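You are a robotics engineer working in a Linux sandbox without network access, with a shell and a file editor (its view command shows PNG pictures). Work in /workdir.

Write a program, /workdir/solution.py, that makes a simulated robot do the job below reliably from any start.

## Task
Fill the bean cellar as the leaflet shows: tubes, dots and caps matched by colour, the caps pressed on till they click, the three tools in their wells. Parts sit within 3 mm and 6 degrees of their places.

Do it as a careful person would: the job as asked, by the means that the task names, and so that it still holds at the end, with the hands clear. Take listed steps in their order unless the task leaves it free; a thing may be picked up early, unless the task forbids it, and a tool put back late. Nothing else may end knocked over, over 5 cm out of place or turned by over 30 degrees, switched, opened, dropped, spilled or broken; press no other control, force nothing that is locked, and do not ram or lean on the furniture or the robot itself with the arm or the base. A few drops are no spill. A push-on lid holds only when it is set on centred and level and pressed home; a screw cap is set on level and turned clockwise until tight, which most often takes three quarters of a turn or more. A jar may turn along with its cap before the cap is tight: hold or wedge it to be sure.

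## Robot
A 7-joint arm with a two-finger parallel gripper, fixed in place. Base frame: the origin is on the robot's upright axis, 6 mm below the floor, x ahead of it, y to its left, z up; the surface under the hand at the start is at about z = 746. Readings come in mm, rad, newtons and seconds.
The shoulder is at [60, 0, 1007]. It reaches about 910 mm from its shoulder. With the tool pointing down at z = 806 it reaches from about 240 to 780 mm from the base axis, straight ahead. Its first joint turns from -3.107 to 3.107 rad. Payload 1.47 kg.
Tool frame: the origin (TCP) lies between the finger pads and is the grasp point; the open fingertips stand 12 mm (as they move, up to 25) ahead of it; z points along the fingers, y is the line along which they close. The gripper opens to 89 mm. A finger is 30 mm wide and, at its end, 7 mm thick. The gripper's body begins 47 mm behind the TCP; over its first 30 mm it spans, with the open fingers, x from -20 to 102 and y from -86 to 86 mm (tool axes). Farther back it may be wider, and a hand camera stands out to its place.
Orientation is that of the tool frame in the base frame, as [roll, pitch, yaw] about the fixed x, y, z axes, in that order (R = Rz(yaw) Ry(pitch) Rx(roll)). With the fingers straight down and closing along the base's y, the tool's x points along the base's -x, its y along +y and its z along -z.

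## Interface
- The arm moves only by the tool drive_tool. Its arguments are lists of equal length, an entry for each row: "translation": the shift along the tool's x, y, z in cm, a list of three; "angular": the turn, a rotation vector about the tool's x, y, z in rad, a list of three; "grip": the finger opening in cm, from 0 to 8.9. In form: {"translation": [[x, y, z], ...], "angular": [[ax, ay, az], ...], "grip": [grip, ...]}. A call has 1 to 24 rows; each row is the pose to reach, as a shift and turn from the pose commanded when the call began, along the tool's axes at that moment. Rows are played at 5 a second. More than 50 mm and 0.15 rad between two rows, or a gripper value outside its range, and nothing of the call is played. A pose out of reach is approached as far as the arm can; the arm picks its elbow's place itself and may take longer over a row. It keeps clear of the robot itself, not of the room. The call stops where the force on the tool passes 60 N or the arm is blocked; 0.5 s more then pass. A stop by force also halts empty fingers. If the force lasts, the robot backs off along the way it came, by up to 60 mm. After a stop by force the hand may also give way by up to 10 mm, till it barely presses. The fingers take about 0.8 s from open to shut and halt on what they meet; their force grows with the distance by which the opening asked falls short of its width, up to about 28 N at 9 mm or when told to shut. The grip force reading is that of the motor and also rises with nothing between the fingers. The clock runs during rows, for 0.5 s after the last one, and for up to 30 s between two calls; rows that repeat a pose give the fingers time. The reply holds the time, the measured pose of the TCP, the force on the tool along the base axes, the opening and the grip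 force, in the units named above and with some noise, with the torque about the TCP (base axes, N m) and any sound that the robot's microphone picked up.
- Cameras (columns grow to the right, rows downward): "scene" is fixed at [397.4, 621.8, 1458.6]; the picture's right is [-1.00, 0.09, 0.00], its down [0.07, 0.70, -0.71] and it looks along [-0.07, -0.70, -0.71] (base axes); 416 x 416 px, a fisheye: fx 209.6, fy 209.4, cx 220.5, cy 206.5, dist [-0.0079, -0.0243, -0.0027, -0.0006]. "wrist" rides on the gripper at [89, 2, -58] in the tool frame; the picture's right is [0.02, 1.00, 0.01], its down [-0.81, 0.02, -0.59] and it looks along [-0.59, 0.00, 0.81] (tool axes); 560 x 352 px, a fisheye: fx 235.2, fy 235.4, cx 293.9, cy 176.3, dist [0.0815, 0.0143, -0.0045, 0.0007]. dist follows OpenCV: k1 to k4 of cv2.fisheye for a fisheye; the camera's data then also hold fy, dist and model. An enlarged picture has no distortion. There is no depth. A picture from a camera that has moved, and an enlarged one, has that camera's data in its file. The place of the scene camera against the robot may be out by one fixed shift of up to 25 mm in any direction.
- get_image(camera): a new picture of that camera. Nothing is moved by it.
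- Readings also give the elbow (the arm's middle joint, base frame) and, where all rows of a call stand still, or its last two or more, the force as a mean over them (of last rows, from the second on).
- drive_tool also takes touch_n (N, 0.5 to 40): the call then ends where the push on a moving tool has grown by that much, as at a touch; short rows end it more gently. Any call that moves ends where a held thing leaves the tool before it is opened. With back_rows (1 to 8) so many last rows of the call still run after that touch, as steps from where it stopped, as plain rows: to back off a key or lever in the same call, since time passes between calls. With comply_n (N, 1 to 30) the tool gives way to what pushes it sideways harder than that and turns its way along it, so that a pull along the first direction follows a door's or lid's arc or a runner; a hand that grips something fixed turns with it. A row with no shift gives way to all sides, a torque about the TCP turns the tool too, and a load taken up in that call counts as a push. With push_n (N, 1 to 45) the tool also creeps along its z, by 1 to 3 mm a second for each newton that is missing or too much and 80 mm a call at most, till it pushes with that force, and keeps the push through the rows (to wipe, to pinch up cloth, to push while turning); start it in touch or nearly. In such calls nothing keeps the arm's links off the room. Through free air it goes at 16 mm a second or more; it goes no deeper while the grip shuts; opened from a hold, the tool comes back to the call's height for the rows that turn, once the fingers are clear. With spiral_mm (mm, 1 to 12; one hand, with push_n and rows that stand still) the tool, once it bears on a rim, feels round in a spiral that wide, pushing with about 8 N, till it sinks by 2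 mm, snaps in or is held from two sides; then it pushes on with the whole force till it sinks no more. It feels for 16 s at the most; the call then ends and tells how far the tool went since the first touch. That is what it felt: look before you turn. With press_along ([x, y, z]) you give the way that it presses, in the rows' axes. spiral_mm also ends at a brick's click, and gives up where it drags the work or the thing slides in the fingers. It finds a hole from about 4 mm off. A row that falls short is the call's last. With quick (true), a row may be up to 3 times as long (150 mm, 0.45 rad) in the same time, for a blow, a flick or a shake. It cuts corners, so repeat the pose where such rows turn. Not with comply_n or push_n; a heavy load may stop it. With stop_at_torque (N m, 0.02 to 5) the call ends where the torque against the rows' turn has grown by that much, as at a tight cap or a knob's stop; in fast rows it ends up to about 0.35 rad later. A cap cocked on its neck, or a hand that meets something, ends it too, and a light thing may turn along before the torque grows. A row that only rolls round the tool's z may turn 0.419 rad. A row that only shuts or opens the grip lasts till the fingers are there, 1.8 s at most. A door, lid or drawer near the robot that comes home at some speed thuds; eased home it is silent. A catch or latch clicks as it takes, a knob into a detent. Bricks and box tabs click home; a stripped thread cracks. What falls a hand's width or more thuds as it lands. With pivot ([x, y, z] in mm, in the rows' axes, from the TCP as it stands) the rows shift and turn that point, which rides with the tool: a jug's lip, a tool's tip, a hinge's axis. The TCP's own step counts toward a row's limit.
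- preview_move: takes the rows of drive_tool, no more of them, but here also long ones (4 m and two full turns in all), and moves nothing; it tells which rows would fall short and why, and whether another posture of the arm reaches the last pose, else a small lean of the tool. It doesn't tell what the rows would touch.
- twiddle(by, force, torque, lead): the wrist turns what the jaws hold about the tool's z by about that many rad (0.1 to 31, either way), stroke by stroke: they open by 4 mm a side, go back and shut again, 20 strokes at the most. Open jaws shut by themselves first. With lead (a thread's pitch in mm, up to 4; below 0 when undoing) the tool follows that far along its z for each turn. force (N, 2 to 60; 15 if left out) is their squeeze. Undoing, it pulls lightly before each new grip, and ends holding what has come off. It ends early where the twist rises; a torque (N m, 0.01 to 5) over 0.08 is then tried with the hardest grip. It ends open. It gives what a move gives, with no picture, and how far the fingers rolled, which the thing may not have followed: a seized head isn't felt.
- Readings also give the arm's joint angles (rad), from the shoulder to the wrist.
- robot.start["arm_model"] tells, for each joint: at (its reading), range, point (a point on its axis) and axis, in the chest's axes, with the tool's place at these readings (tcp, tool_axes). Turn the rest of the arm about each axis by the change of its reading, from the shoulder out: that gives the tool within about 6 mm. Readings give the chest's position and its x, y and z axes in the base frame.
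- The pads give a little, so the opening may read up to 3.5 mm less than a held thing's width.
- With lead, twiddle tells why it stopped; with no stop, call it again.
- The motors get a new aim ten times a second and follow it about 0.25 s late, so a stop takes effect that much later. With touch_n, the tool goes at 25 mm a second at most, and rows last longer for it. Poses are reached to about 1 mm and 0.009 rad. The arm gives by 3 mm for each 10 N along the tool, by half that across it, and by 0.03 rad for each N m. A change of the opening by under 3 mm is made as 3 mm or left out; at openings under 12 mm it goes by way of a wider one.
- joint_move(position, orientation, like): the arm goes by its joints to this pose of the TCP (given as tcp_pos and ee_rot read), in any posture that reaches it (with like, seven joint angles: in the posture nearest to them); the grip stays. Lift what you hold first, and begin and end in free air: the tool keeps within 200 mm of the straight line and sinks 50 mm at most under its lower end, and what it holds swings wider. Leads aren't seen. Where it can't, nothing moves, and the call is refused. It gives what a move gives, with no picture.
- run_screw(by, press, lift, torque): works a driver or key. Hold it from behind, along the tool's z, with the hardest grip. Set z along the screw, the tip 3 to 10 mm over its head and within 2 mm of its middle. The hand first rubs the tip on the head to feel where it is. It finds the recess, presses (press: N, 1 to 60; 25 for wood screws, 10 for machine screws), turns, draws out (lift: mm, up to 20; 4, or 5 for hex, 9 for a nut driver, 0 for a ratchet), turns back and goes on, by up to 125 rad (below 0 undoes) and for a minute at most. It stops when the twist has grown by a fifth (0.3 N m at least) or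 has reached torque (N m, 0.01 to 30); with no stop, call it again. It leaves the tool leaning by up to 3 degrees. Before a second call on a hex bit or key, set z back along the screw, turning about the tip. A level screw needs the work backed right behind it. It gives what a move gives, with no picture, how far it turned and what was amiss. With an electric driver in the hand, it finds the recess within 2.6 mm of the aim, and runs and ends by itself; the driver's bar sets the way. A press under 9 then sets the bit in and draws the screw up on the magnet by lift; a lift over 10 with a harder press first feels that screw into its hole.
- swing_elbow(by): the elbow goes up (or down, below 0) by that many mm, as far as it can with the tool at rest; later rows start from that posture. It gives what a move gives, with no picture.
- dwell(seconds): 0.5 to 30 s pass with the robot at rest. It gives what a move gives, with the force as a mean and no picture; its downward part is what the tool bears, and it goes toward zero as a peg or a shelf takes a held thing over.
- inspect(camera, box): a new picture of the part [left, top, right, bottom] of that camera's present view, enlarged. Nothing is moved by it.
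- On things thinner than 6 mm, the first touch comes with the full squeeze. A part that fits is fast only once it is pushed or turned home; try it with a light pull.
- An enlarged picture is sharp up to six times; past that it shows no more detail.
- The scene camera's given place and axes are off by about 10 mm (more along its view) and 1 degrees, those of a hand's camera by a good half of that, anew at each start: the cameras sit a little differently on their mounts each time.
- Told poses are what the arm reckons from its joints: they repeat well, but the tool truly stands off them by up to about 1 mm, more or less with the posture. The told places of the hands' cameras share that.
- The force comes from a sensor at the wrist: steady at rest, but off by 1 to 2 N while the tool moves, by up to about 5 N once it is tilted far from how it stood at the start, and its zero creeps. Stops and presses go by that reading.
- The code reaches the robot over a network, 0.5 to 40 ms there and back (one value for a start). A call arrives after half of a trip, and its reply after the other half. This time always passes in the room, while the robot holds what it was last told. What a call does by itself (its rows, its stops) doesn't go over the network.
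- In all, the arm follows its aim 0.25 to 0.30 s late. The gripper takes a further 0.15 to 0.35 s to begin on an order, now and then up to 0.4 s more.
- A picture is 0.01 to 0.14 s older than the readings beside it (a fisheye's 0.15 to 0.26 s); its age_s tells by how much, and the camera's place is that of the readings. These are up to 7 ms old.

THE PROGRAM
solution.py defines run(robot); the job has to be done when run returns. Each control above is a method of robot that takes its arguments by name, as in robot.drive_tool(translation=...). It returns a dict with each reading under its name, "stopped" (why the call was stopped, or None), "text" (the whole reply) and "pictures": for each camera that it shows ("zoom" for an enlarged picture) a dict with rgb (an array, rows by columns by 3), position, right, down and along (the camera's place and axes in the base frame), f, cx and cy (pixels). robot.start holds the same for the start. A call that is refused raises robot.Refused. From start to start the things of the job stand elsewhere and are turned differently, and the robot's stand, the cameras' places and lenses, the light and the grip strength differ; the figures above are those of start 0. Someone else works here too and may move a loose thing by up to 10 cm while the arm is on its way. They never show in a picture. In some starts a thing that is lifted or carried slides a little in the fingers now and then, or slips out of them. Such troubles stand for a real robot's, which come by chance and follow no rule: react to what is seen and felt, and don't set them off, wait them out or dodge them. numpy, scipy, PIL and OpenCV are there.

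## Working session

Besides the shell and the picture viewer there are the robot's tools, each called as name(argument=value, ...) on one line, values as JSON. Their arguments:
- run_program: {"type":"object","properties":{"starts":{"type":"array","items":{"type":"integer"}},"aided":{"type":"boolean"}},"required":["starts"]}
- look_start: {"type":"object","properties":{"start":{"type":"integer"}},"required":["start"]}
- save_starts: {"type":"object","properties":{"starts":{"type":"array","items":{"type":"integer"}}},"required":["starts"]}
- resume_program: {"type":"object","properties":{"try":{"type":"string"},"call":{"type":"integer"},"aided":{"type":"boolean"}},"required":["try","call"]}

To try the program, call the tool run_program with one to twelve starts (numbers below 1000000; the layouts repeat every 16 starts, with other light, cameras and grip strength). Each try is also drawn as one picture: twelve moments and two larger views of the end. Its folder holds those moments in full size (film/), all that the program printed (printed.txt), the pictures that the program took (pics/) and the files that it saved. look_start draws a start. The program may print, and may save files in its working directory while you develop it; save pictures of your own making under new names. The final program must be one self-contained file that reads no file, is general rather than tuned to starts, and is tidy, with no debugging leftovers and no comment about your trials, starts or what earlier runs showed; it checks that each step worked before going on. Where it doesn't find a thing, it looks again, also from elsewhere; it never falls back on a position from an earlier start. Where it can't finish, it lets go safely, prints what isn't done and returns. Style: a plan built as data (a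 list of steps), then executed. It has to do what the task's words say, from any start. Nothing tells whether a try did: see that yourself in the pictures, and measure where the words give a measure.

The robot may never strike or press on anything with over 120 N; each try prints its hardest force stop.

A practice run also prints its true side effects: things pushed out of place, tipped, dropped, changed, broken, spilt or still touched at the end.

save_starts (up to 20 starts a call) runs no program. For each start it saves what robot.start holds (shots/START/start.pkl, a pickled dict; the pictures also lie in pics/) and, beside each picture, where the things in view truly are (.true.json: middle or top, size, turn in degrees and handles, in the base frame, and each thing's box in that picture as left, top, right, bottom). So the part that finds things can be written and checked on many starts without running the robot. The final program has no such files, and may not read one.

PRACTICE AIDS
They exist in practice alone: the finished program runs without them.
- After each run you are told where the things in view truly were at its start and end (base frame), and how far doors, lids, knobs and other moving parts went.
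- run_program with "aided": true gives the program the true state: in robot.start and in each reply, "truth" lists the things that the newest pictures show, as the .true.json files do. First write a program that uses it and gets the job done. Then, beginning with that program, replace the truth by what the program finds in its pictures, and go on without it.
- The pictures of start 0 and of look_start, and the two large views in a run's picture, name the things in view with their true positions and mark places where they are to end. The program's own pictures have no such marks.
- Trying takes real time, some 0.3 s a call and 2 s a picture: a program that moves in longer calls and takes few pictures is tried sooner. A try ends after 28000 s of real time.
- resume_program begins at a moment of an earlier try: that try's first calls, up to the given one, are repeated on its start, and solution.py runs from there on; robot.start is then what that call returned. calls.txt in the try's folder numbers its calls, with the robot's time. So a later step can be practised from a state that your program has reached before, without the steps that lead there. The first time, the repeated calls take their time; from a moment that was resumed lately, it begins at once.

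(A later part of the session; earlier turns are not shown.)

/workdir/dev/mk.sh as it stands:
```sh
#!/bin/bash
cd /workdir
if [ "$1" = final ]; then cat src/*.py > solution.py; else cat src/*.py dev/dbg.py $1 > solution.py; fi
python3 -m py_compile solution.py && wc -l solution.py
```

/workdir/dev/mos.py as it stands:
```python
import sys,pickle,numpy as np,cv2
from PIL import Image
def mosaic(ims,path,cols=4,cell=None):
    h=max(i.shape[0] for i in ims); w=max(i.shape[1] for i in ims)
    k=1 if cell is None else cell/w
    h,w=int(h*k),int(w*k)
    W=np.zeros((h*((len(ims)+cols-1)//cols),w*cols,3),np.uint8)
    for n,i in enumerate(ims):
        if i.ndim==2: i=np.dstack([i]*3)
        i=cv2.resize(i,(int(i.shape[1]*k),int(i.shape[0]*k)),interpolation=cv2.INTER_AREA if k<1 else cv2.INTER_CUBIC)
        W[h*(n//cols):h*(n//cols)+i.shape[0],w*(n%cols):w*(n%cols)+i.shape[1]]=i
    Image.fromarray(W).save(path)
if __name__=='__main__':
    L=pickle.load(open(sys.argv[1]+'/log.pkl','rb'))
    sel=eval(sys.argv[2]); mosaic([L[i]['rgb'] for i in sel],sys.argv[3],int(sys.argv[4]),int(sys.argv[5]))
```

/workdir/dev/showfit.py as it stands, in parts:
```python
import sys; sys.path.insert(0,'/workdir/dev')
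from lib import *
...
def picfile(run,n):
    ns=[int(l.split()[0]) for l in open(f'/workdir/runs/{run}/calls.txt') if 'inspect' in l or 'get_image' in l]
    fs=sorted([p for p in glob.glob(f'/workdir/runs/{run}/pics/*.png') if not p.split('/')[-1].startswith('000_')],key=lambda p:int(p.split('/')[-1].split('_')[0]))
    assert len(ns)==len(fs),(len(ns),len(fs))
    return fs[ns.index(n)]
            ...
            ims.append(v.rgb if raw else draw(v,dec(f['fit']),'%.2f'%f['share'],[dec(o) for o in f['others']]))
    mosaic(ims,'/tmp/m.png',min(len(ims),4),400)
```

```bash
cd /workdir && cat dev/dbg.py
```

```text
# ======== practice harness (not part of the final program)
import pickle as _pk, traceback as _tb, time as _time
_G = dict(job=None, truth={}, fits=[], scans=[], n=0, clock=0., step=None, ev=[], taps=0, stack=[], drops={}, skip=[], low={}, press=[])
_f = open('trace.txt', 'w')
np.set_printoptions(precision=1, suppress=True, linewidth=200)
def _log(*a): print('[%d %.0fs]' % (_G['n'], _G['clock']), *a, file=_f, flush=True)
def _ev(t): _G['ev'].append('%d:%s' % (_G['n'], t))
def _name(step):
    return {'tube': '%s bean tube' % step.colour, 'cap': '%s tube cap' % step.colour, 'funnel': 'bean funnel', 'mister': 'bean mister', 'brush': 'grinder brush'}[step.shape.name]
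def _tr(step):
    t = _G['truth'].get(_name(step)) if step else None
    return '' if not t else 'T%s/%s' % (np.array(t['centre']).astype(int), t['tilt'])
_enc = lambda b: (b.shape.name, b.scale, b.foot, b.axis, b.hue) if isinstance(b, Body) else ('block', b.top, b.yaw, b.scale)
_pic = lambda view: {k: v for k, v in view.picture.items() if k not in ('rgb', 'covered')}
class _Spy:
    def __init__(s, r): s.r = r; s.start = r.start; s.Refused = r.Refused; s.rng = np.random.default_rng(int(abs(sum(r.start['tcp_pos'])) * 10 + r.start['pictures']['wrist']['f'] * 100))
    def drop(s, kw):
        n = len(kw['grip']); k = int(s.rng.integers(1, n - 4)); g = kw['grip'][0]
        s.r.drive_tool(translation=kw['translation'][:k + 4], angular=kw['angular'][:k + 4], grip=[g] * k + [min(8.9, g + 2.5)] * 4); _G['n'] += 1
        _ev('DROP')
        return s.r.drive_tool(translation=[[0, 0, 0]] * 2, angular=[[0, 0, 0]] * 2, grip=[g] * 2)
    def __getattr__(s, name):
        def call(**kw):
            _G['n'] += 1
            try:
                if name == 'drive_tool' and _G['stack'][-2:] == ['hover', 'go'] and len(kw['grip']) > 3 and (len(kw['grip']) > 7 or s.rng.random() < .3) and _G['drops'].get(str(_G['step']), 0) > 0:
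                    _G['drops'][str(_G['step'])] -= 1; r = s.drop(kw)
                else: r = getattr(s.r, name)(**kw)
            except Exception as e: _log(name, 'REFUSED', e); _ev('REFUSED ' + name); _G['n'] -= 1; raise
            seen = {t['name']: t for t in r.get('truth') or []}
            for k, t in seen.items():
                o = _G.setdefault('last', {}).get(k); j = _G['job']
                if o and np.linalg.norm(np.subtract(o['centre'], t['centre'])) > 4 and not (j.arm.held and k == _name(j.holding)):
                    _log('MOVED', k, o['centre'], t['centre'], t['tilt'], 'tcp was', j.arm.position)
                _G['last'][k] = t
            _G['truth'] = seen
            for p in r.get('pictures', {}).values(): p['n'] = _G['n']
            if 'tcp_pos' in r:
                _G['clock'] = r['clock']
                extra = [l[:110] for l in r['text'].split('\n') if not l.startswith(('clock', 'tcp_pos', 'ee_rot', 'contact_f', 'mean f', 'wrist_t', 'grip_w', 'finger_f', 'joint', 'elbow', 'chest', 'hardest', 'stops so'))]
                extra = [l.replace('the force on the tool changed by as much as was asked', 'TOUCH').split('; the commanded')[0] for l in extra]
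                _log('  ', name[:1], len(kw.get('grip', [])), *['%s%s' % (k[0], v) for k, v in kw.items() if k.endswith(('_n', '_mm'))], np.array(r['tcp_pos']), 'F', np.array(r['contact_force']).round().astype(int), 'w', r['grip_width'], *extra, _tr(_G['step']))
                for l in extra:
                    if 'TOUCH' not in l and l != 'heard: snap': _ev(l[:50])
                    if l == 'heard: snap': _G['press'].append(round(max(r['contact_force'][2], _G['job'].arm.force[2])))
            return r
        return call
def _hook(owner, name, after=None, quiet=False):
    old = globals()[name] if owner is None else getattr(owner, name, None)
    if old is None: return
    def new(*a, **k):
        if owner is Job:
            _G['job'] = a[0]
            if name == 'perform': _G['step'] = a[1]
        if after is None and not quiet: _log(name.upper(), *[x for x in a[1:] if isinstance(x, Step)])
        _G['stack'].append(name)
        try: r = old(*a, **k)
        except Trouble as e:
            if not hasattr(e, 'seen'): e.seen = 1; _log('TROUBLE', name, e)
            raise
        finally: _G['stack'].pop()
        if after: after(r, *a)
        return r
    if owner is None: globals()[name] = new
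    else: setattr(owner, name, new)
def _m(r, view, body, frame, nudges, spread, others=()):
    where = [s for s in _G['stack'] if s not in ('work', 'perform', 'take')][-1:] or ['']
    _G['fits'].append(dict(n=_G['n'], where=where[0], step=str(_G['step']), pic=_pic(view), fix=_G['job'].arm.fix, guess=_enc(body), fit=_enc(r[0]), share=r[1], others=[_enc(o) for o in others], truth=_G['truth']))
    _log('measure', where[0], body.shape.name, '%.2f' % r[1], 'd', (r[0].at(body.shape.grip_at) - body.at(body.shape.grip_at)) @ frame, 'ax', np.degrees((r[0].axis - body.axis) @ frame)[:2], 'mid', r[0].middle, '/%.0f' % np.degrees(r[0].lean), _tr(_G['step']))
_hook(None, 'measure', _m)
_hook(None, 'calibrate', lambda r, *a: _log('calibrate', len(a[0]), r[0][:3], np.degrees(r[0][3:]), r[1], r[2]))
_hook(None, 'best_distinct', lambda r, scored, count, *a: count < 10 and _log('best', [('%.2f' % s, b.middle.round().astype(int).tolist(), round(np.degrees(b.lean))) for s, b in r], 'next %.2f' % max([s for s, b in scored if all(np.linalg.norm(b.middle - o.middle) > 30 for _, o in r)] or [0])))
_hook(Scene, 'scan', lambda r, sc, *a: _G['scans'].append(dict(n=_G['n'], step=str(_G['step']), pics=[_pic(l[0]) for l in r[0].layers], fix=sc.arm.fix, block=_enc(sc.block), known=[_enc(o) for o in sc.others()], hue=dict(sc.hues), truth=dict(_G.get('last', {})))))
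for _n in ('study_block', 'survey', 'seek', 'refind_block', 'confirm'): _hook(Scene, _n)
for _n in ('go', 'verify'): _hook(Scene, _n, quiet=True)
_hook(Scene, 'viewpoints', lambda r, *a: _log('viewpoints', len(r)))
_hook(None, 'find_leaflet', lambda r, *a: (_log('leaflet', r), r or _ev('NO LEAFLET')))
for _n in ('perform', 'enter', 'press', 'set_down', 'lay_down', 'drag', 'look_over'): _hook(Job, _n)
for _n in ('work', 'take', 'reach_for', 'carry', 'hover', 'place', 'line_up'): _hook(Job, _n, quiet=True)
_rem = Job.remaining
Job.remaining = lambda j: [s for s in _rem(j) if not _G['skip'] or str(s) in _G['skip']]
def _held(r, j, *a):
    h = j.arm.held; o = _G.get('held'); _G['held'] = (j.origin, h)
    _log('held', h.foot, '%.1f' % np.degrees(upright_tilt(h)), 'mid', j.arm.in_hand().middle, _tr(_G['step']))
    g = _G['fits'][-1]['guess']; d = np.linalg.norm(g[2] - j.arm.in_hand().foot)
    if d > 2.5: _ev('slid %.0f' % d)
_hook(Job, 'gauge_held', _held)
_ver = Scene.verify
def _verify(sc, step):
    old, _G['step'] = _G['step'], step
    try: return _ver(sc, step)
    finally: _G['step'] = old
Scene.verify = _verify
_hook(Scene, 'follow_block', lambda r, sc, *a: _log('block', r, sc.block.top, '%.2f' % np.degrees(sc.block.yaw)))
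_hook(Job, 'depth', lambda r, j, s: (_G.update(taps=_G['taps'] + (r < 5.5)), _log('depth %.2f' % r, 'off', (j.arm.in_hand().foot - j.mouth(s))[:2] @ j.arm.axes[:2, :2])))
_hook(Job, 'choose_grasp', lambda r, j, s, *a: r and _log('grasp', np.degrees(Rotation.from_matrix(r.axes).as_euler('xyz')).round(), 'az %.0f' % np.degrees(azimuth(j.scene.bodies[s].foot)), 'open %.0f' % r.opening, 'room %.1f' % j.scene.surroundings(s).room(j.scene.bodies[s].foot + r.offset, r.axes, r.opening)))
_run = run
def run(robot):
    t0 = _time.time()
    try: _run(_Spy(robot))
    except Exception: _log(_tb.format_exc()); print('CRASH', _tb.format_exc()[-300:])
    _pk.dump(_G['fits'], open('fits.pkl', 'wb')); _pk.dump(_G['scans'], open('scans.pkl', 'wb'))
    print('missed taps', _G['taps'], 'snaps', _G['press'], 'real %.0f cpu %.0f' % (_time.time() - t0, _time.process_time()), ' ; '.join(_G['ev'])[:600])
```

```bash
cd /workdir && dev/mk.sh final && cp solution.py dev/final_v1.py
```

```text
1713 solution.py
```

run_program(starts=[99,101,103,104,105,106,107,108,109,111])

```text
start 99: the program ran to its end; ended at 852 s after 505 calls; force stops 0; side effects: none; picture: runs/016_start99/film.png
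truly, at the start (base frame, mm): bean cellar block middle [473.0, -124.0, 765.0], turned -15.0 degrees; red bean tube middle [554.0, 202.0, 796.0], turned -70.0 degrees; orange bean tube middle [458.0, 285.0, 790.0], turned -145.0 degrees; yellow bean tube middle [474.0, 140.0, 796.0], turned 42.0 degrees; green bean tube middle [610.0, 92.0, 790.0], turned -40.0 degrees; blue bean tube middle [547.0, 133.0, 796.0], turned 19.0 degrees; purple bean tube middle [467.0, 72.0, 796.0], turned 0.0 degrees; bean funnel middle [576.0, -424.0, 781.0], turned -107.0 degrees; bean mister middle [530.0, 285.0, 783.0], turned -85.0 degrees; grinder brush middle [369.0, 97.0, 793.0], turned -128.0 degrees; red tube cap middle [488.0, -326.0, 770.0], turned 167.0 degrees; orange tube cap middle [448.0, -467.0, 770.0], turned 22.0 degrees; yellow tube cap middle [371.0, -489.0, 770.0], turned -41.0 degrees; green tube cap middle [380.0, -418.0, 770.0], turned 67.0 degrees; blue tube cap middle [423.0, -322.0, 770.0], turned -71.0 degrees; purple tube cap middle [477.0, -404.0, 770.0], turned 74.0 degrees
truly, at the end (base frame, mm): bean cellar block middle [473.0, -124.0, 765.0], turned -15.0 degrees; red bean tube middle [365.0, -65.0, 803.0], turned -123.0 degrees; orange bean tube middle [412.0, -78.0, 803.0], turned 164.0 degrees; yellow bean tube middle [458.0, -90.0, 803.0], turned -9.0 degrees; green bean tube middle [504.0, -102.0, 803.0], turned -108.0 degrees; blue bean tube middle [550.0, -115.0, 803.0], turned -11.0 degrees; purple bean tube middle [596.0, -126.0, 803.0], turned -26.0 degrees; bean funnel middle [378.0, -132.0, 788.0], turned -174.0 degrees; bean mister middle [465.0, -155.0, 796.0], turned 155.0 degrees; grinder brush middle [551.0, -178.0, 801.0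], turned 125.0 degrees; red tube cap middle [365.0, -65.0, 846.0], turned 159.0 degrees; orange tube cap middle [412.0, -78.0, 846.0], turned 92.0 degrees; yellow tube cap middle [458.0, -90.0, 846.0], turned 29.0 degrees; green tube cap middle [504.0, -102.0, 846.0], turned 135.0 degrees; blue tube cap middle [550.0, -115.0, 846.0], turned -14.0 degrees; purple tube cap middle [596.0, -126.0, 846.0], turned 103.0 degrees
yellow cap: it is no longer where it was
The bean cellar is filled.

start 101: the program ran to its end; ended at 911 s after 550 calls; force stops 0; side effects: none; picture: runs/016_start101/film.png
truly, at the start (base frame, mm): bean cellar block middle [552.0, 301.0, 763.0], turned 37.0 degrees; red bean tube middle [345.0, 492.0, 793.0], turned 124.0 degrees; orange bean tube middle [309.0, 550.0, 793.0], turned -5.0 degrees; yellow bean tube middle [407.0, 531.0, 793.0], turned 123.0 degrees; green bean tube middle [560.0, 468.0, 788.0], turned 55.0 degrees; blue bean tube middle [382.0, 434.0, 793.0], turned 119.0 degrees; purple bean tube middle [371.0, 589.0, 793.0], turned -64.0 degrees; bean funnel middle [811.0, 146.0, 778.0], turned -176.0 degrees; bean mister middle [233.0, 483.0, 786.0], turned 19.0 degrees; grinder brush middle [289.0, 394.0, 791.0], turned -44.0 degrees; red tube cap middle [658.0, 55.0, 768.0], turned 119.0 degrees; orange tube cap middle [668.0, 146.0, 768.0], turned -115.0 degrees; yellow tube cap middle [622.0, 97.0, 768.0], turned 167.0 degrees; green tube cap middle [708.0, -33.0, 768.0], turned -46.0 degrees; blue tube cap middle [758.0, 16.0, 768.0], turned 156.0 degrees; purple tube cap middle [720.0, 106.0, 768.0], turned 104.0 degrees
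truly, at the end (base frame, mm): bean cellar block middle [552.0, 301.0, 763.0], turned 37.0 degrees; red bean tube middle [441.0, 253.0, 800.0], turned 84.0 degrees; yellow bean tube middle [516.0, 311.0, 800.0], turned 86.0 degrees; green bean tube middle [554.0, 339.0, 800.0], turned 68.0 degrees; blue bean tube middle [592.0, 368.0, 800.0], turned 103.0 degrees; bean funnel middle [501.0, 222.0, 786.0], turned -76.0 degrees; bean mister middle [571.0, 276.0, 793.0], turned -88.0 degrees; grinder brush middle [643.0, 330.0, 798.0], turned -141.0 degrees; red tube cap middle [441.0, 253.0, 843.0], turned 148.0 degrees; orange tube cap middle [479.0, 282.0, 843.0], turned -64.0 degrees; yellow tube cap middle [516.0, 311.0, 843.0], turned -180.0 degrees; green tube cap middle [554.0, 339.0, 843.0], turned -36.0 degrees; blue tube cap middle [592.0, 368.0, 843.0], turned 177.0 degrees; purple tube cap middle [629.0, 396.0, 843.0], turned 133.0 degrees; bean cellar leaflet middle [786.0, 516.0, 874.0], turned -25.0 degrees; bean tube board middle [327.0, 481.0, 750.0], turned -58.0 degrees
orange cap: it is no longer where it was
The bean cellar is filled.

start 103: the program ran to its end; ended at 845 s after 501 calls; force stops 0; side effects: none; picture: runs/016_start103/film.png
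truly, at the start (base frame, mm): bean cellar block middle [478.0, 323.0, 761.0], turned -58.0 degrees; red bean tube middle [620.0, 35.0, 789.0], turned -172.0 degrees; orange bean tube middle [551.0, 137.0, 789.0], turned -172.0 degrees; yellow bean tube middle [190.0, 635.0, 784.0], turned -128.0 degrees; green bean tube middle [586.0, 86.0, 789.0], turned -14.0 degrees; blue bean tube middle [675.0, 72.0, 789.0], turned 53.0 degrees; purple bean tube middle [641.0, 123.0, 789.0], turned -37.0 degrees; bean funnel middle [266.0, 517.0, 775.0], turned -3.0 degrees; bean mister middle [484.0, 75.0, 782.0], turned -61.0 degrees; grinder brush middle [537.0, -4.0, 787.0], turned -40.0 degrees; red tube cap middle [199.0, 439.0, 766.0], turned 146.0 degrees; orange tube cap middle [227.0, 344.0, 766.0], turned 178.0 degrees; yellow tube cap middle [134.0, 435.0, 766.0], turned -43.0 degrees; green tube cap middle [239.0, 404.0, 766.0], turned 134.0 degrees; blue tube cap middle [138.0, 484.0, 766.0], turned -164.0 degrees; purple tube cap middle [188.0, 393.0, 766.0], turned 15.0 degrees
truly, at the end (base frame, mm): bean cellar block middle [478.0, 323.0, 761.0], turned -58.0 degrees; red bean tube middle [444.0, 428.0, 795.0], turned -122.0 degrees; orange bean tube middle [467.0, 392.0, 795.0], turned 121.0 degrees; yellow bean tube middle [490.0, 356.0, 795.0], turned 106.0 degrees; green bean tube middle [513.0, 320.0, 795.0], turned -66.0 degrees; blue bean tube middle [535.0, 283.0, 795.0], turned 12.0 degrees; purple bean tube middle [558.0, 247.0, 795.0], turned -92.0 degrees; bean funnel middle [410.0, 377.0, 782.0], turned 125.0 degrees; bean mister middle [454.0, 308.0, 789.0], turned -39.0 degrees; grinder brush middle [497.0, 240.0, 793.0], turned -8.0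 degrees; red tube cap middle [444.0, 428.0, 834.0], turned 155.0 degrees; orange tube cap middle [467.0, 392.0, 834.0], turned -162.0 degrees; yellow tube cap middle [490.0, 356.0, 834.0], turned -167.0 degrees; green tube cap middle [513.0, 320.0, 834.0], turned 66.0 degrees; blue tube cap middle [535.0, 283.0, 834.0], turned 88.0 degrees; purple tube cap middle [558.0, 247.0, 834.0], turned -98.0 degrees
The bean cellar is filled.

start 104: the program ran to its end; ended at 838 s after 515 calls; force stops 0; side effects: none; picture: runs/016_start104/film.png
truly, at the start (base frame, mm): bean cellar block middle [461.0, -303.0, 762.0], turned 141.0 degrees; red bean tube middle [475.0, 60.0, 789.0], turned 129.0 degrees; orange bean tube middle [538.0, -2.0, 789.0], turned 123.0 degrees; yellow bean tube middle [471.0, -61.0, 789.0], turned 12.0 degrees; green bean tube middle [596.0, -159.0, 785.0], turned 152.0 degrees; blue bean tube middle [473.0, 0.0, 789.0], turned -100.0 degrees; purple bean tube middle [540.0, 58.0, 789.0], turned -50.0 degrees; bean funnel middle [463.0, -543.0, 776.0], turned -21.0 degrees; bean mister middle [384.0, 139.0, 778.0], turned 111.0 degrees; grinder brush middle [383.0, -44.0, 787.0], turned -179.0 degrees; red tube cap middle [312.0, -488.0, 767.0], turned -73.0 degrees; orange tube cap middle [392.0, -606.0, 767.0], turned -2.0 degrees; yellow tube cap middle [383.0, -534.0, 767.0], turned -67.0 degrees; green tube cap middle [319.0, -636.0, 767.0], turned 160.0 degrees; blue tube cap middle [358.0, -486.0, 767.0], turned -135.0 degrees; purple tube cap middle [299.0, -573.0, 767.0], turned -52.0 degrees
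truly, at the end (base frame, mm): bean cellar block middle [462.0, -303.0, 762.0], turned 141.0 degrees; red bean tube middle [528.0, -389.0, 796.0], turned 90.0 degrees; orange bean tube middle [495.0, -363.0, 796.0], turned 10.0 degrees; yellow bean tube middle [462.0, -337.0, 796.0], turned -46.0 degrees; green bean tube middle [429.0, -310.0, 796.0], turned 160.0 degrees; blue bean tube middle [396.0, -284.0, 796.0], turned -169.0 degrees; purple bean tube middle [364.0, -258.0, 796.0], turned -126.0 degrees; bean funnel middle [541.0, -330.0, 783.0], turned 83.0 degrees; bean mister middle [479.0, -281.0, 789.0], turned 124.0 degrees; grinder brush middle [417.0, -232.0, 794.0], turned -136.0 degrees; red tube cap middle [528.0, -389.0, 834.0], turned -92.0 degrees; orange tube cap middle [495.0, -363.0, 834.0], turned 20.0 degrees; yellow tube cap middle [462.0, -337.0, 834.0], turned -62.0 degrees; green tube cap middle [429.0, -310.0, 834.0], turned -170.0 degrees; blue tube cap middle [396.0, -284.0, 834.0], turned -131.0 degrees; purple tube cap middle [364.0, -258.0, 834.0], turned -39.0 degrees
The bean cellar is filled.

start 105: the program ran to its end; ended at 781 s after 463 calls; force stops 0; side effects: none; picture: runs/016_start105/film.png
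truly, at the start (base frame, mm): bean cellar block middle [406.0, 279.0, 755.0], turned -43.0 degrees; red bean tube middle [597.0, 181.0, 785.0], turned 172.0 degrees; orange bean tube middle [647.0, 135.0, 785.0], turned -115.0 degrees; yellow bean tube middle [647.0, 234.0, 785.0], turned 124.0 degrees; green bean tube middle [382.0, 484.0, 780.0], turned 51.0 degrees; blue bean tube middle [696.0, 188.0, 785.0], turned 55.0 degrees; purple bean tube middle [696.0, 89.0, 785.0], turned -13.0 degrees; bean funnel middle [229.0, 555.0, 770.0], turned -174.0 degrees; bean mister middle [542.0, 98.0, 778.0], turned -3.0 degrees; grinder brush middle [617.0, 28.0, 783.0], turned 169.0 degrees; red tube cap middle [218.0, 432.0, 760.0], turned 147.0 degrees; orange tube cap middle [133.0, 521.0, 760.0], turned -125.0 degrees; yellow tube cap middle [123.0, 424.0, 760.0], turned 28.0 degrees; green tube cap middle [150.0, 375.0, 760.0], turned 0.0 degrees; blue tube cap middle [80.0, 476.0, 760.0], turned -101.0 degrees; purple tube cap middle [162.0, 466.0, 760.0], turned 78.0 degrees
truly, at the end (base frame, mm): bean cellar block middle [406.0, 279.0, 755.0], turned -43.0 degrees; red bean tube middle [340.0, 379.0, 792.0], turned -143.0 degrees; orange bean tube middle [375.0, 348.0, 792.0], turned -146.0 degrees; yellow bean tube middle [408.0, 316.0, 792.0], turned 91.0 degrees; green bean tube middle [443.0, 285.0, 792.0], turned -34.0 degrees; blue bean tube middle [477.0, 253.0, 792.0], turned 10.0 degrees; purple bean tube middle [511.0, 222.0, 792.0], turned -48.0 degrees; bean funnel middle [320.0, 317.0, 778.0], turned 159.0 degrees; bean mister middle [384.0, 256.0, 785.0], turned 32.0 degrees; grinder brush middle [449.0, 197.0, 790.0], turned -162.0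 degrees; red tube cap middle [340.0, 379.0, 834.0], turned 159.0 degrees; orange tube cap middle [375.0, 348.0, 834.0], turned 140.0 degrees; yellow tube cap middle [408.0, 316.0, 834.0], turned -66.0 degrees; green tube cap middle [443.0, 285.0, 834.0], turned -90.0 degrees; blue tube cap middle [477.0, 253.0, 834.0], turned 159.0 degrees; purple tube cap middle [511.0, 222.0, 834.0], turned -28.0 degrees
The bean cellar is filled.

start 106: the program ran to its end; ended at 865 s after 529 calls; force stops 0; side effects: none; picture: runs/016_start106/film.png
truly, at the start (base frame, mm): bean cellar block middle [463.0, 231.0, 751.0], turned 35.0 degrees; red bean tube middle [381.0, 442.0, 779.0], turned -180.0 degrees; orange bean tube middle [339.0, 489.0, 779.0], turned -14.0 degrees; yellow bean tube middle [288.0, 443.0, 779.0], turned -114.0 degrees; green bean tube middle [460.0, 445.0, 775.0], turned 105.0 degrees; blue bean tube middle [331.0, 396.0, 779.0], turned 131.0 degrees; purple bean tube middle [373.0, 349.0, 779.0], turned -16.0 degrees; bean funnel middle [779.0, 35.0, 766.0], turned 78.0 degrees; bean mister middle [186.0, 437.0, 768.0], turned 117.0 degrees; grinder brush middle [295.0, 297.0, 778.0], turned -161.0 degrees; red tube cap middle [734.0, -58.0, 756.0], turned -166.0 degrees; orange tube cap middle [669.0, -103.0, 756.0], turned -95.0 degrees; yellow tube cap middle [647.0, -49.0, 756.0], turned 67.0 degrees; green tube cap middle [707.0, -8.0, 756.0], turned 42.0 degrees; blue tube cap middle [608.0, -2.0, 756.0], turned 70.0 degrees; purple tube cap middle [658.0, 5.0, 756.0], turned -8.0 degrees
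truly, at the end (base frame, mm): bean cellar block middle [464.0, 231.0, 751.0], turned 35.0 degrees; red bean tube middle [357.0, 191.0, 786.0], turned 160.0 degrees; orange bean tube middle [393.0, 216.0, 786.0], turned -39.0 degrees; yellow bean tube middle [430.0, 241.0, 786.0], turned -134.0 degrees; green bean tube middle [465.0, 266.0, 786.0], turned 91.0 degrees; blue bean tube middle [501.0, 292.0, 786.0], turned 110.0 degrees; purple bean tube middle [538.0, 317.0, 786.0], turned -29.0 degrees; bean funnel middle [413.0, 159.0, 773.0], turned 19.0 degrees; bean mister middle [481.0, 208.0, 779.0], turned 3.0 degrees; grinder brush middle [548.0, 256.0, 784.0], turned 106.0 degrees; red tube cap middle [357.0, 191.0, 826.0], turned -123.0 degrees; orange tube cap middle [393.0, 216.0, 826.0], turned -62.0 degrees; yellow tube cap middle [430.0, 241.0, 826.0], turned 138.0 degrees; green tube cap middle [465.0, 266.0, 826.0], turned 63.0 degrees; blue tube cap middle [501.0, 292.0, 826.0], turned 74.0 degrees; purple tube cap middle [538.0, 317.0, 826.0], turned 26.0 degrees
The bean cellar is filled.

start 107: the program ran to its end; ended at 980 s after 588 calls; force stops 0; side effects: none; picture: runs/016_start107/film.png
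truly, at the start (base frame, mm): bean cellar block middle [486.0, 291.0, 755.0], turned -120.0 degrees; red bean tube middle [333.0, 475.0, 785.0], turned 146.0 degrees; orange bean tube middle [285.0, 624.0, 785.0], turned 172.0 degrees; yellow bean tube middle [334.0, 576.0, 785.0], turned -119.0 degrees; green bean tube middle [398.0, 448.0, 780.0], turned 37.0 degrees; blue bean tube middle [233.0, 570.0, 785.0], turned -79.0 degrees; purple bean tube middle [283.0, 523.0, 785.0], turned 170.0 degrees; bean funnel middle [759.0, 174.0, 771.0], turned -121.0 degrees; bean mister middle [239.0, 656.0, 773.0], turned 124.0 degrees; grinder brush middle [252.0, 413.0, 783.0], turned -142.0 degrees; red tube cap middle [716.0, -1.0, 760.0], turned -167.0 degrees; orange tube cap middle [635.0, 128.0, 760.0], turned -165.0 degrees; yellow tube cap middle [592.0, 53.0, 760.0], turned 77.0 degrees; green tube cap middle [699.0, 92.0, 760.0], turned -109.0 degrees; blue tube cap middle [779.0, 54.0, 760.0], turned 110.0 degrees; purple tube cap middle [654.0, 22.0, 760.0], turned -19.0 degrees
truly, at the end (base frame, mm): bean cellar block middle [486.0, 291.0, 755.0], turned -120.0 degrees; red bean tube middle [572.0, 379.0, 793.0], turned 73.0 degrees; orange bean tube middle [548.0, 338.0, 793.0], turned 110.0 degrees; yellow bean tube middle [524.0, 297.0, 793.0], turned -155.0 degrees; green bean tube middle [500.0, 256.0, 793.0], turned 13.0 degrees; blue bean tube middle [476.0, 214.0, 793.0], turned -140.0 degrees; purple bean tube middle [452.0, 173.0, 793.0], turned 133.0 degrees; bean funnel middle [503.0, 385.0, 778.0], turned -150.0 degrees; bean mister middle [458.0, 307.0, 785.0], turned 19.0 degrees; grinder brush middle [413.0, 229.0, 791.0], turned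 -71.0 degrees; red tube cap middle [572.0, 379.0, 836.0], turned -100.0 degrees; orange tube cap middle [548.0, 338.0, 836.0], turned -148.0 degrees; yellow tube cap middle [524.0, 297.0, 836.0], turned 102.0 degrees; green tube cap middle [500.0, 256.0, 836.0], turned -155.0 degrees; blue tube cap middle [476.0, 214.0, 836.0], turned 179.0 degrees; purple tube cap middle [452.0, 173.0, 836.0], turned 11.0 degrees
red cap: it is no longer where it was
green cap: it slipped out of the fingers
The bean cellar is filled.

start 108: the program ran to its end; ended at 937 s after 545 calls; force stops 0; side effects: none; picture: runs/016_start108/film.png
truly, at the start (base frame, mm): bean cellar block middle [504.0, 389.0, 761.0], turned -76.0 degrees; red bean tube middle [294.0, 465.0, 788.0], turned -46.0 degrees; orange bean tube middle [255.0, 512.0, 788.0], turned 10.0 degrees; yellow bean tube middle [185.0, 648.0, 784.0], turned -119.0 degrees; green bean tube middle [414.0, 584.0, 784.0], turned -62.0 degrees; blue bean tube middle [307.0, 554.0, 788.0], turned -31.0 degrees; purple bean tube middle [217.0, 560.0, 788.0], turned 90.0 degrees; bean funnel middle [690.0, 183.0, 775.0], turned 22.0 degrees; bean mister middle [141.0, 600.0, 777.0], turned -161.0 degrees; grinder brush middle [216.0, 419.0, 787.0], turned 112.0 degrees; red tube cap middle [574.0, 73.0, 766.0], turned -165.0 degrees; orange tube cap middle [633.0, 147.0, 766.0], turned 49.0 degrees; yellow tube cap middle [637.0, 79.0, 766.0], turned -149.0 degrees; green tube cap middle [613.0, 12.0, 766.0], turned -13.0 degrees; blue tube cap middle [589.0, 164.0, 766.0], turned 111.0 degrees; purple tube cap middle [532.0, 100.0, 766.0], turned -131.0 degrees
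truly, at the end (base frame, mm): bean cellar block middle [503.0, 387.0, 761.0], turned -76.0 degrees; red bean tube middle [504.0, 497.0, 795.0], turned -74.0 degrees; orange bean tube middle [514.0, 456.0, 795.0], turned -130.0 degrees; yellow bean tube middle [524.0, 414.0, 795.0], turned 101.0 degrees; green bean tube middle [534.0, 373.0, 795.0], turned 178.0 degrees; blue bean tube middle [545.0, 332.0, 795.0], turned -159.0 degrees; purple bean tube middle [555.0, 290.0, 795.0], turned -48.0 degrees; bean funnel middle [456.0, 458.0, 782.0], turned -172.0 degrees; bean mister middle [476.0, 381.0, 788.0], turned 129.0 degrees; grinder brush middle [494.0, 302.0, 793.0], turned 59.0 degrees; red tube cap middle [504.0, 497.0, 834.0], turned -76.0 degrees; orange tube cap middle [514.0, 456.0, 834.0], turned 116.0 degrees; yellow tube cap middle [524.0, 414.0, 834.0], turned 157.0 degrees; green tube cap middle [534.0, 373.0, 834.0], turned -60.0 degrees; blue tube cap middle [545.0, 332.0, 834.0], turned 49.0 degrees; purple tube cap middle [555.0, 290.0, 834.0], turned 157.0 degrees
The bean cellar is filled.

start 109: the program ran to its end; ended at 850 s after 514 calls; force stops 0; side effects: none; picture: runs/016_start109/film.png
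truly, at the start (base frame, mm): bean cellar block middle [596.0, 263.0, 769.0], turned -139.0 degrees; red bean tube middle [431.0, 426.0, 799.0], turned 105.0 degrees; orange bean tube middle [279.0, 588.0, 794.0], turned 94.0 degrees; yellow bean tube middle [382.0, 670.0, 794.0], turned 28.0 degrees; green bean tube middle [450.0, 521.0, 799.0], turned -30.0 degrees; blue bean tube middle [392.0, 480.0, 799.0], turned 120.0 degrees; purple bean tube middle [489.0, 467.0, 799.0], turned 112.0 degrees; bean funnel middle [828.0, 119.0, 785.0], turned 155.0 degrees; bean mister middle [284.0, 465.0, 792.0], turned -113.0 degrees; grinder brush middle [343.0, 382.0, 797.0], turned -129.0 degrees; red tube cap middle [713.0, 110.0, 774.0], turned 18.0 degrees; orange tube cap middle [747.0, 59.0, 774.0], turned -116.0 degrees; yellow tube cap middle [777.0, -10.0, 774.0], turned 126.0 degrees; green tube cap middle [664.0, 87.0, 774.0], turned -29.0 degrees; blue tube cap middle [696.0, 32.0, 774.0], turned 144.0 degrees; purple tube cap middle [724.0, -34.0, 774.0], turned -3.0 degrees
truly, at the end (base frame, mm): bean cellar block middle [597.0, 263.0, 769.0], turned -139.0 degrees; red bean tube middle [702.0, 317.0, 806.0], turned 82.0 degrees; orange bean tube middle [668.0, 287.0, 806.0], turned 36.0 degrees; yellow bean tube middle [633.0, 257.0, 806.0], turned -9.0 degrees; green bean tube middle [599.0, 227.0, 806.0], turned -98.0 degrees; blue bean tube middle [564.0, 197.0, 806.0], turned 76.0 degrees; purple bean tube middle [530.0, 166.0, 806.0], turned 76.0 degrees; bean funnel middle [641.0, 342.0, 792.0], turned 112.0 degrees; bean mister middle [577.0, 287.0, 799.0], turned 133.0 degrees; grinder brush middle [511.0, 229.0, 804.0], turned -66.0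 degrees; red tube cap middle [702.0, 317.0, 847.0], turned 60.0 degrees; orange tube cap middle [668.0, 287.0, 847.0], turned -80.0 degrees; yellow tube cap middle [633.0, 257.0, 847.0], turned 152.0 degrees; green tube cap middle [599.0, 227.0, 847.0], turned -1.0 degrees; blue tube cap middle [564.0, 197.0, 847.0], turned 152.0 degrees; purple tube cap middle [530.0, 166.0, 847.0], turned -125.0 degrees
The bean cellar is filled.

start 111: the program ran to its end; ended at 962 s after 589 calls; force stops 0; side effects: none; picture: runs/016_start111/film.png
truly, at the start (base frame, mm): bean cellar block middle [494.0, 203.0, 758.0], turned -53.0 degrees; red bean tube middle [278.0, 487.0, 788.0], turned 25.0 degrees; orange bean tube middle [328.0, 339.0, 788.0], turned -84.0 degrees; yellow bean tube middle [227.0, 433.0, 788.0], turned 59.0 degrees; green bean tube middle [485.0, 373.0, 783.0], turned -102.0 degrees; blue bean tube middle [278.0, 386.0, 788.0], turned -56.0 degrees; purple bean tube middle [328.0, 441.0, 788.0], turned 6.0 degrees; bean funnel middle [762.0, 57.0, 773.0], turned 141.0 degrees; bean mister middle [182.0, 466.0, 776.0], turned -26.0 degrees; grinder brush middle [248.0, 276.0, 786.0], turned 61.0 degrees; red tube cap middle [652.0, -15.0, 763.0], turned -107.0 degrees; orange tube cap middle [614.0, -50.0, 763.0], turned 29.0 degrees; yellow tube cap middle [578.0, 14.0, 763.0], turned 18.0 degrees; green tube cap middle [740.0, -45.0, 763.0], turned 175.0 degrees; blue tube cap middle [666.0, -131.0, 763.0], turned 43.0 degrees; purple tube cap middle [648.0, 38.0, 763.0], turned 60.0 degrees
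truly, at the end (base frame, mm): bean cellar block middle [493.0, 202.0, 758.0], turned -53.0 degrees; red bean tube middle [445.0, 315.0, 796.0], turned -29.0 degrees; orange bean tube middle [474.0, 277.0, 796.0], turned 151.0 degrees; yellow bean tube middle [502.0, 239.0, 796.0], turned -69.0 degrees; green bean tube middle [531.0, 201.0, 796.0], turned 179.0 degrees; blue bean tube middle [560.0, 163.0, 796.0], turned -155.0 degrees; bean funnel middle [413.0, 254.0, 781.0], turned 172.0 degrees; bean mister middle [468.0, 183.0, 788.0], turned -66.0 degrees; grinder brush middle [522.0, 111.0, 794.0], turned 42.0 degrees; red tube cap middle [445.0, 315.0, 839.0], turned -67.0 degrees; orange tube cap middle [474.0, 277.0, 839.0], turned 13.0 degrees; yellow tube cap middle [502.0, 239.0, 839.0], turned -5.0 degrees; green tube cap middle [531.0, 201.0, 839.0], turned 110.0 degrees; blue tube cap middle [560.0, 163.0, 839.0], turned 32.0 degrees; purple tube cap middle [589.0, 125.0, 839.0], turned 18.0 degrees; tube cap board middle [701.0, 6.0, 745.0], turned -50.0 degrees
funnel: it does not sit in its place
The bean cellar is filled.
```

View /workdir/runs/016_start111/film.png

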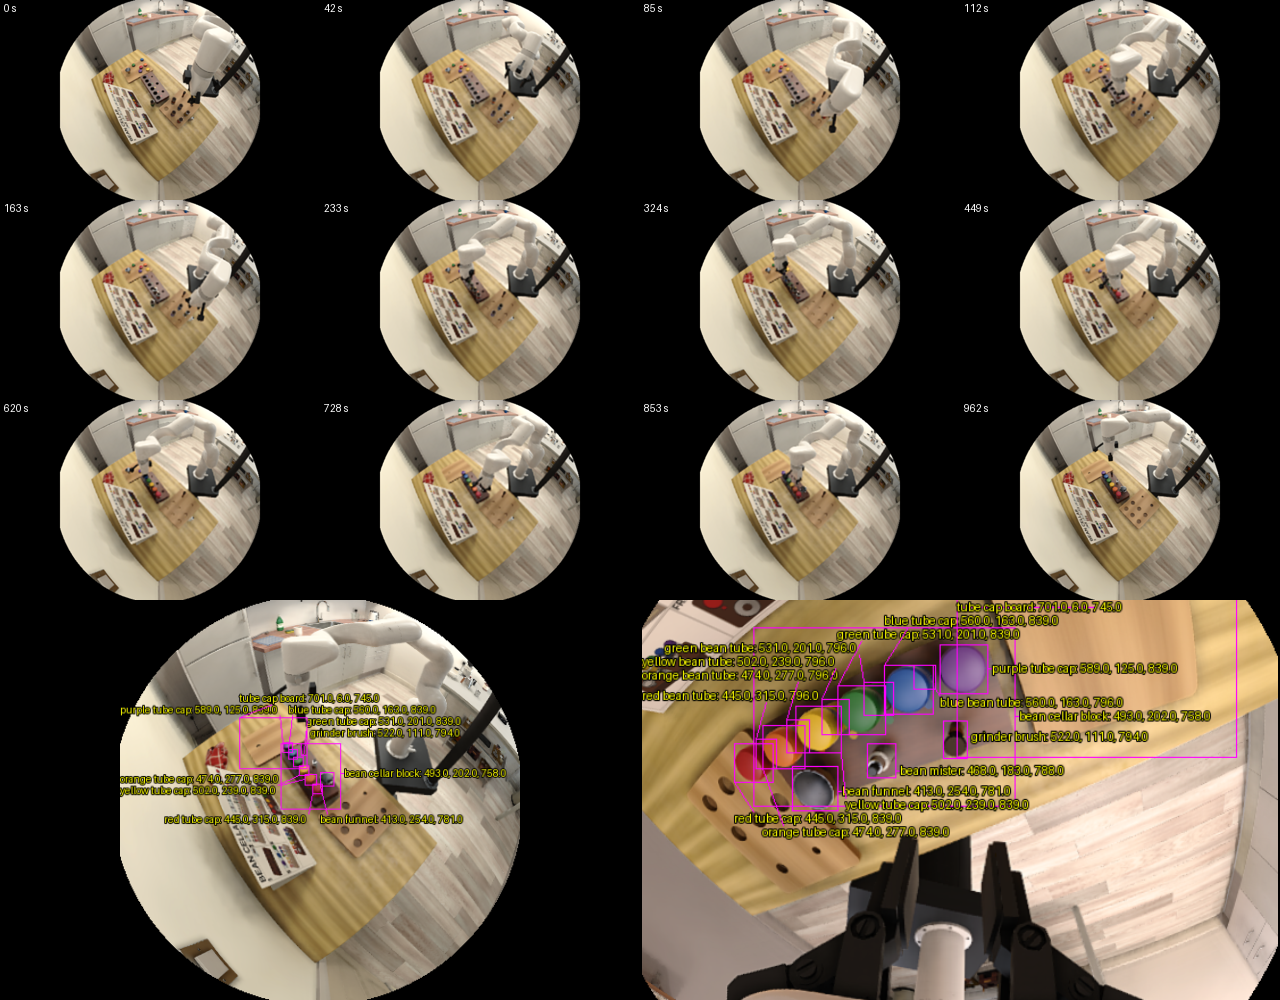

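View /workdir/runs/016_start101/film.png

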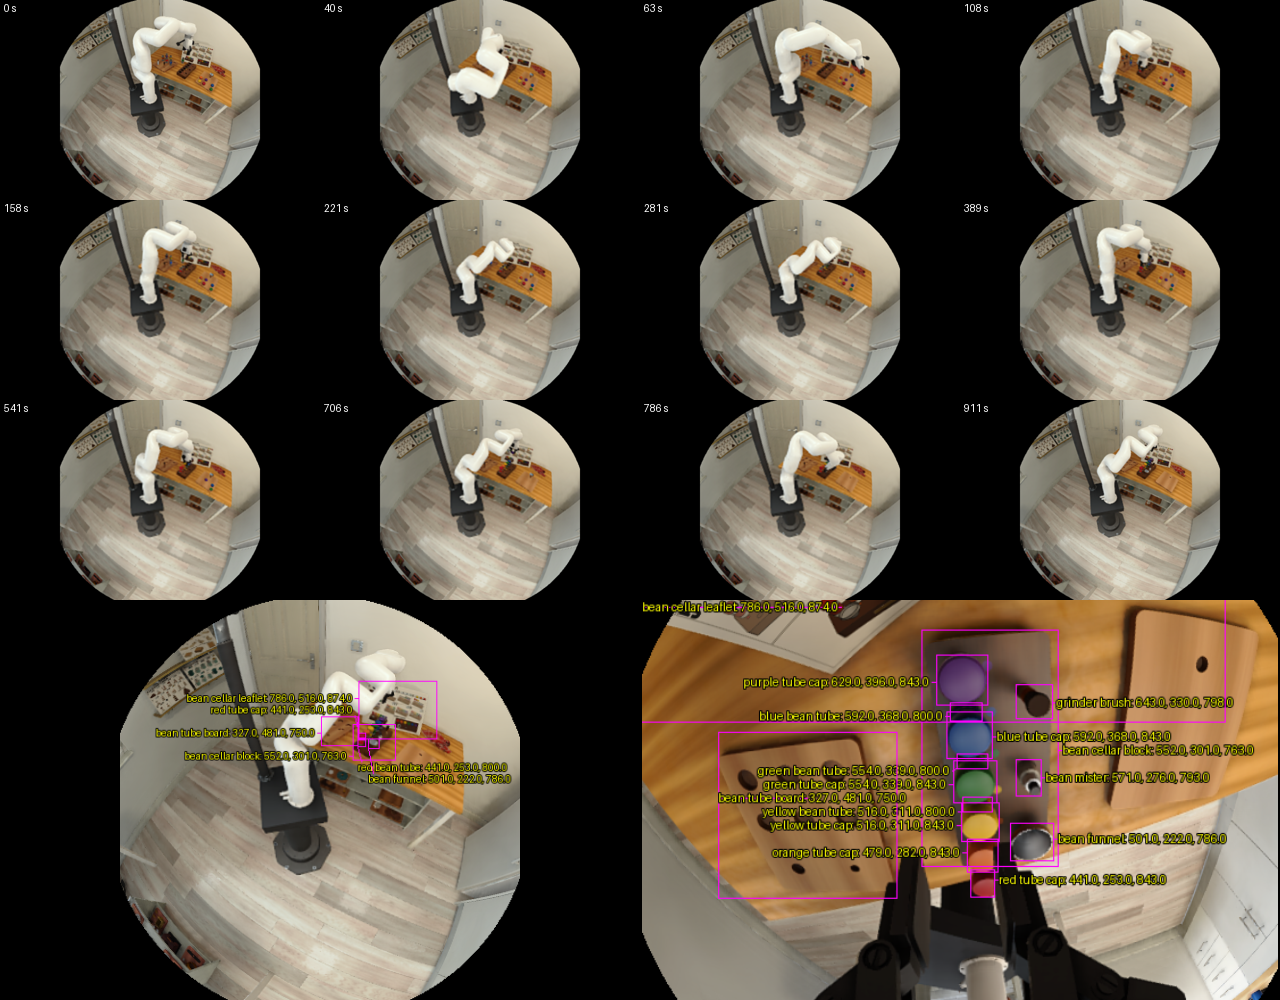

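```bash
cd /workdir && ls runs/016_start111 runs/016_start111/film && tail -150 runs/016_start111/calls.txt | cut -c1-120 | head -100
```

```text
runs/016_start111:
calls.txt
film
film.png
pics
printed.txt
solution.py

runs/016_start111/film:
00_0s.png
01_42s.png
02_85s.png
03_112s.png
04_163s.png
05_233s.png
06_324s.png
07_449s.png
08_620s.png
09_728s.png
10_853s.png
11_962s.png
440 732.8 s inspect
441 734.7 s drive_tool
442 736.4 s drive_tool
443 737.6 s drive_tool
444 738.3 s drive_tool
445 747.8 s drive_tool
446 749.0 s drive_tool
447 750.4 s drive_tool
448 752.5 s drive_tool
449 752.5 s inspect
450 755.2 s drive_tool
451 757.2 s drive_tool
452 758.5 s drive_tool
453 758.6 s inspect
454 760.7 s drive_tool
455 764.2 s drive_tool
456 765.6 s drive_tool
457 765.6 s inspect
458 767.8 s drive_tool
459 773.2 s drive_tool
460 774.5 s drive_tool
461 774.5 s inspect
462 777.2 s drive_tool
463 780.7 s drive_tool
464 782.3 s drive_tool
465 782.3 s inspect
466 786.1 s drive_tool
467 786.1 s inspect
468 789.4 s drive_tool
469 789.4 s inspect
470 792.4 s drive_tool
471 793.6 s drive_tool
472 795.2 s drive_tool
473 797.4 s drive_tool
474 797.4 s inspect
475 798.5 s inspect
476 799.4 s drive_tool
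477 801.3 s drive_tool
478 802.2 s drive_tool
479 806.4 s drive_tool
480 806.4 s inspect
481 808.0 s drive_tool
482 809.6 s drive_tool
483 810.7 s drive_tool
484 811.5 s drive_tool
485 814.6 s drive_tool
486 818.5 s drive_tool
487 819.9 s drive_tool
488 822.0 s drive_tool
489 822.0 s inspect
490 824.4 s drive_tool
491 825.5 s drive_tool
492 828.9 s drive_tool
493 830.5 s drive_tool
494 830.5 s inspect
495 833.5 s drive_tool
496 836.6 s drive_tool
497 836.6 s inspect
498 838.8 s drive_tool
499 839.9 s drive_tool
500 841.6 s drive_tool
501 845.3 s drive_tool
502 845.3 s inspect
503 846.2 s inspect
504 848.0 s drive_tool
505 849.0 s drive_tool
506 853.1 s drive_tool
507 853.1 s inspect
508 854.7 s drive_tool
509 856.6 s drive_tool
510 857.7 s drive_tool
511 858.5 s drive_tool
512 860.4 s drive_tool
513 861.6 s drive_tool
514 862.3 s drive_tool
515 864.2 s drive_tool
516 865.4 s drive_tool
517 865.4 s inspect
518 866.9 s drive_tool
519 868.6 s drive_tool
520 869.8 s drive_tool
521 870.5 s drive_tool
522 872.2 s drive_tool
523 873.4 s drive_tool
524 874.2 s drive_tool
525 875.9 s drive_tool
526 877.1 s drive_tool
527 877.1 s inspect
528 878.7 s drive_tool
529 880.4 s drive_tool
530 881.5 s drive_tool
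531 882.3 s drive_tool
532 886.4 s drive_tool
533 887.6 s drive_tool
534 889.2 s drive_tool
535 891.3 s drive_tool
536 891.3 s inspect
537 893.2 s drive_tool
538 894.5 s drive_tool
539 897.5 s drive_tool
```

```bash
cd /workdir && cat > dev/showraw.py <<'E'
import sys; sys.path.insert(0,'/workdir/dev')
from showfit import *
ims=[]
for a in sys.argv[1:]:
    run,ns=a.split(':')
    alln=[int(l.split()[0]) for l in open(f'/workdir/runs/{run}/calls.txt') if 'inspect' in l or 'get_image' in l]
    for n in ns.split(','):
        if '-' in n:
            lo,hi=map(int,n.split('-')); L=[k for k in alln if lo<=k<=hi]
        else: L=[int(n)]
        for k in L:
            im=np.array(Image.open(picfile(run,k)).convert('RGB')); cv2.putText(im,str(k),(10,50),0,1.6,(0,255,255),3); ims.append(im)
mosaic(ims,'/tmp/m.png',min(len(ims),5),300)
E
python3 dev/showraw.py 016_start111:410-470; sed -n 410,442p runs/016_start111/calls.txt | tr '\n' ';'; cat dev/lib.py
```

```text
410 691.3 s inspect;411 694.0 s drive_tool;412 695.2 s drive_tool;413 696.8 s drive_tool;414 700.8 s drive_tool;415 700.8 s inspect;416 701.7 s inspect;417 703.6 s drive_tool;418 704.6 s drive_tool;419 708.7 s drive_tool;420 708.7 s inspect;421 710.6 s drive_tool;422 712.4 s drive_tool;423 713.6 s drive_tool;424 714.3 s drive_tool;425 716.0 s drive_tool;426 717.2 s drive_tool;427 717.9 s drive_tool;428 719.7 s drive_tool;429 720.9 s drive_tool;430 720.9 s inspect;431 722.9 s drive_tool;432 724.5 s drive_tool;433 725.6 s drive_tool;434 726.4 s drive_tool;435 728.1 s drive_tool;436 729.3 s drive_tool;437 730.0 s drive_tool;438 731.6 s drive_tool;439 732.8 s drive_tool;440 732.8 s inspect;441 734.7 s drive_tool;442 736.4 s drive_tool;import glob,pickle,json,time,sys
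sys.path.insert(0,'/workdir/dev')
from mos import mosaic
open('/workdir/dev/_cat.py','w').write(''.join(open(f).read() for f in sorted(glob.glob('/workdir/src/*.py'))))
from _cat import *
np.set_printoptions(precision=2,suppress=True,linewidth=170)
def load(run): return pickle.load(open(f'/workdir/runs/{run}/log.pkl','rb'))
KIND={'bean tube':TUBE,'tube cap':CAP,'funnel':FUNNEL,'mister':MISTER,'brush':BRUSH}
def kind(n):
    for k,s in KIND.items():
        if n.endswith(k): return s
def draw(v,body,text='',others=()):
    im=v.rgb.copy(); P=body.outline(v.eye,1.2)[0][0]; e,n=body_edges(v,body,others,.7); uv=v.project(P)
    seen=~body.hides(v.eye,P,-.25)&~fingers_hide(v,P); d=np.abs(np.sum((uv-e.pixels)*e.normals,1))*np.linalg.norm(body.middle-v.eye)/v.focal[0]
    for q,s,g,dd in zip(uv,seen,e.good,d):
        if s and np.abs(q).max()<5000: cv2.circle(im,(int(q[0]*8),int(q[1]*8)),11,(0,255,0) if g and dd<.3 else (255,0,255),-1,cv2.LINE_AA,3)
    cv2.putText(im,text,(4,24),0,.8,(0,0,255),2); return im
```

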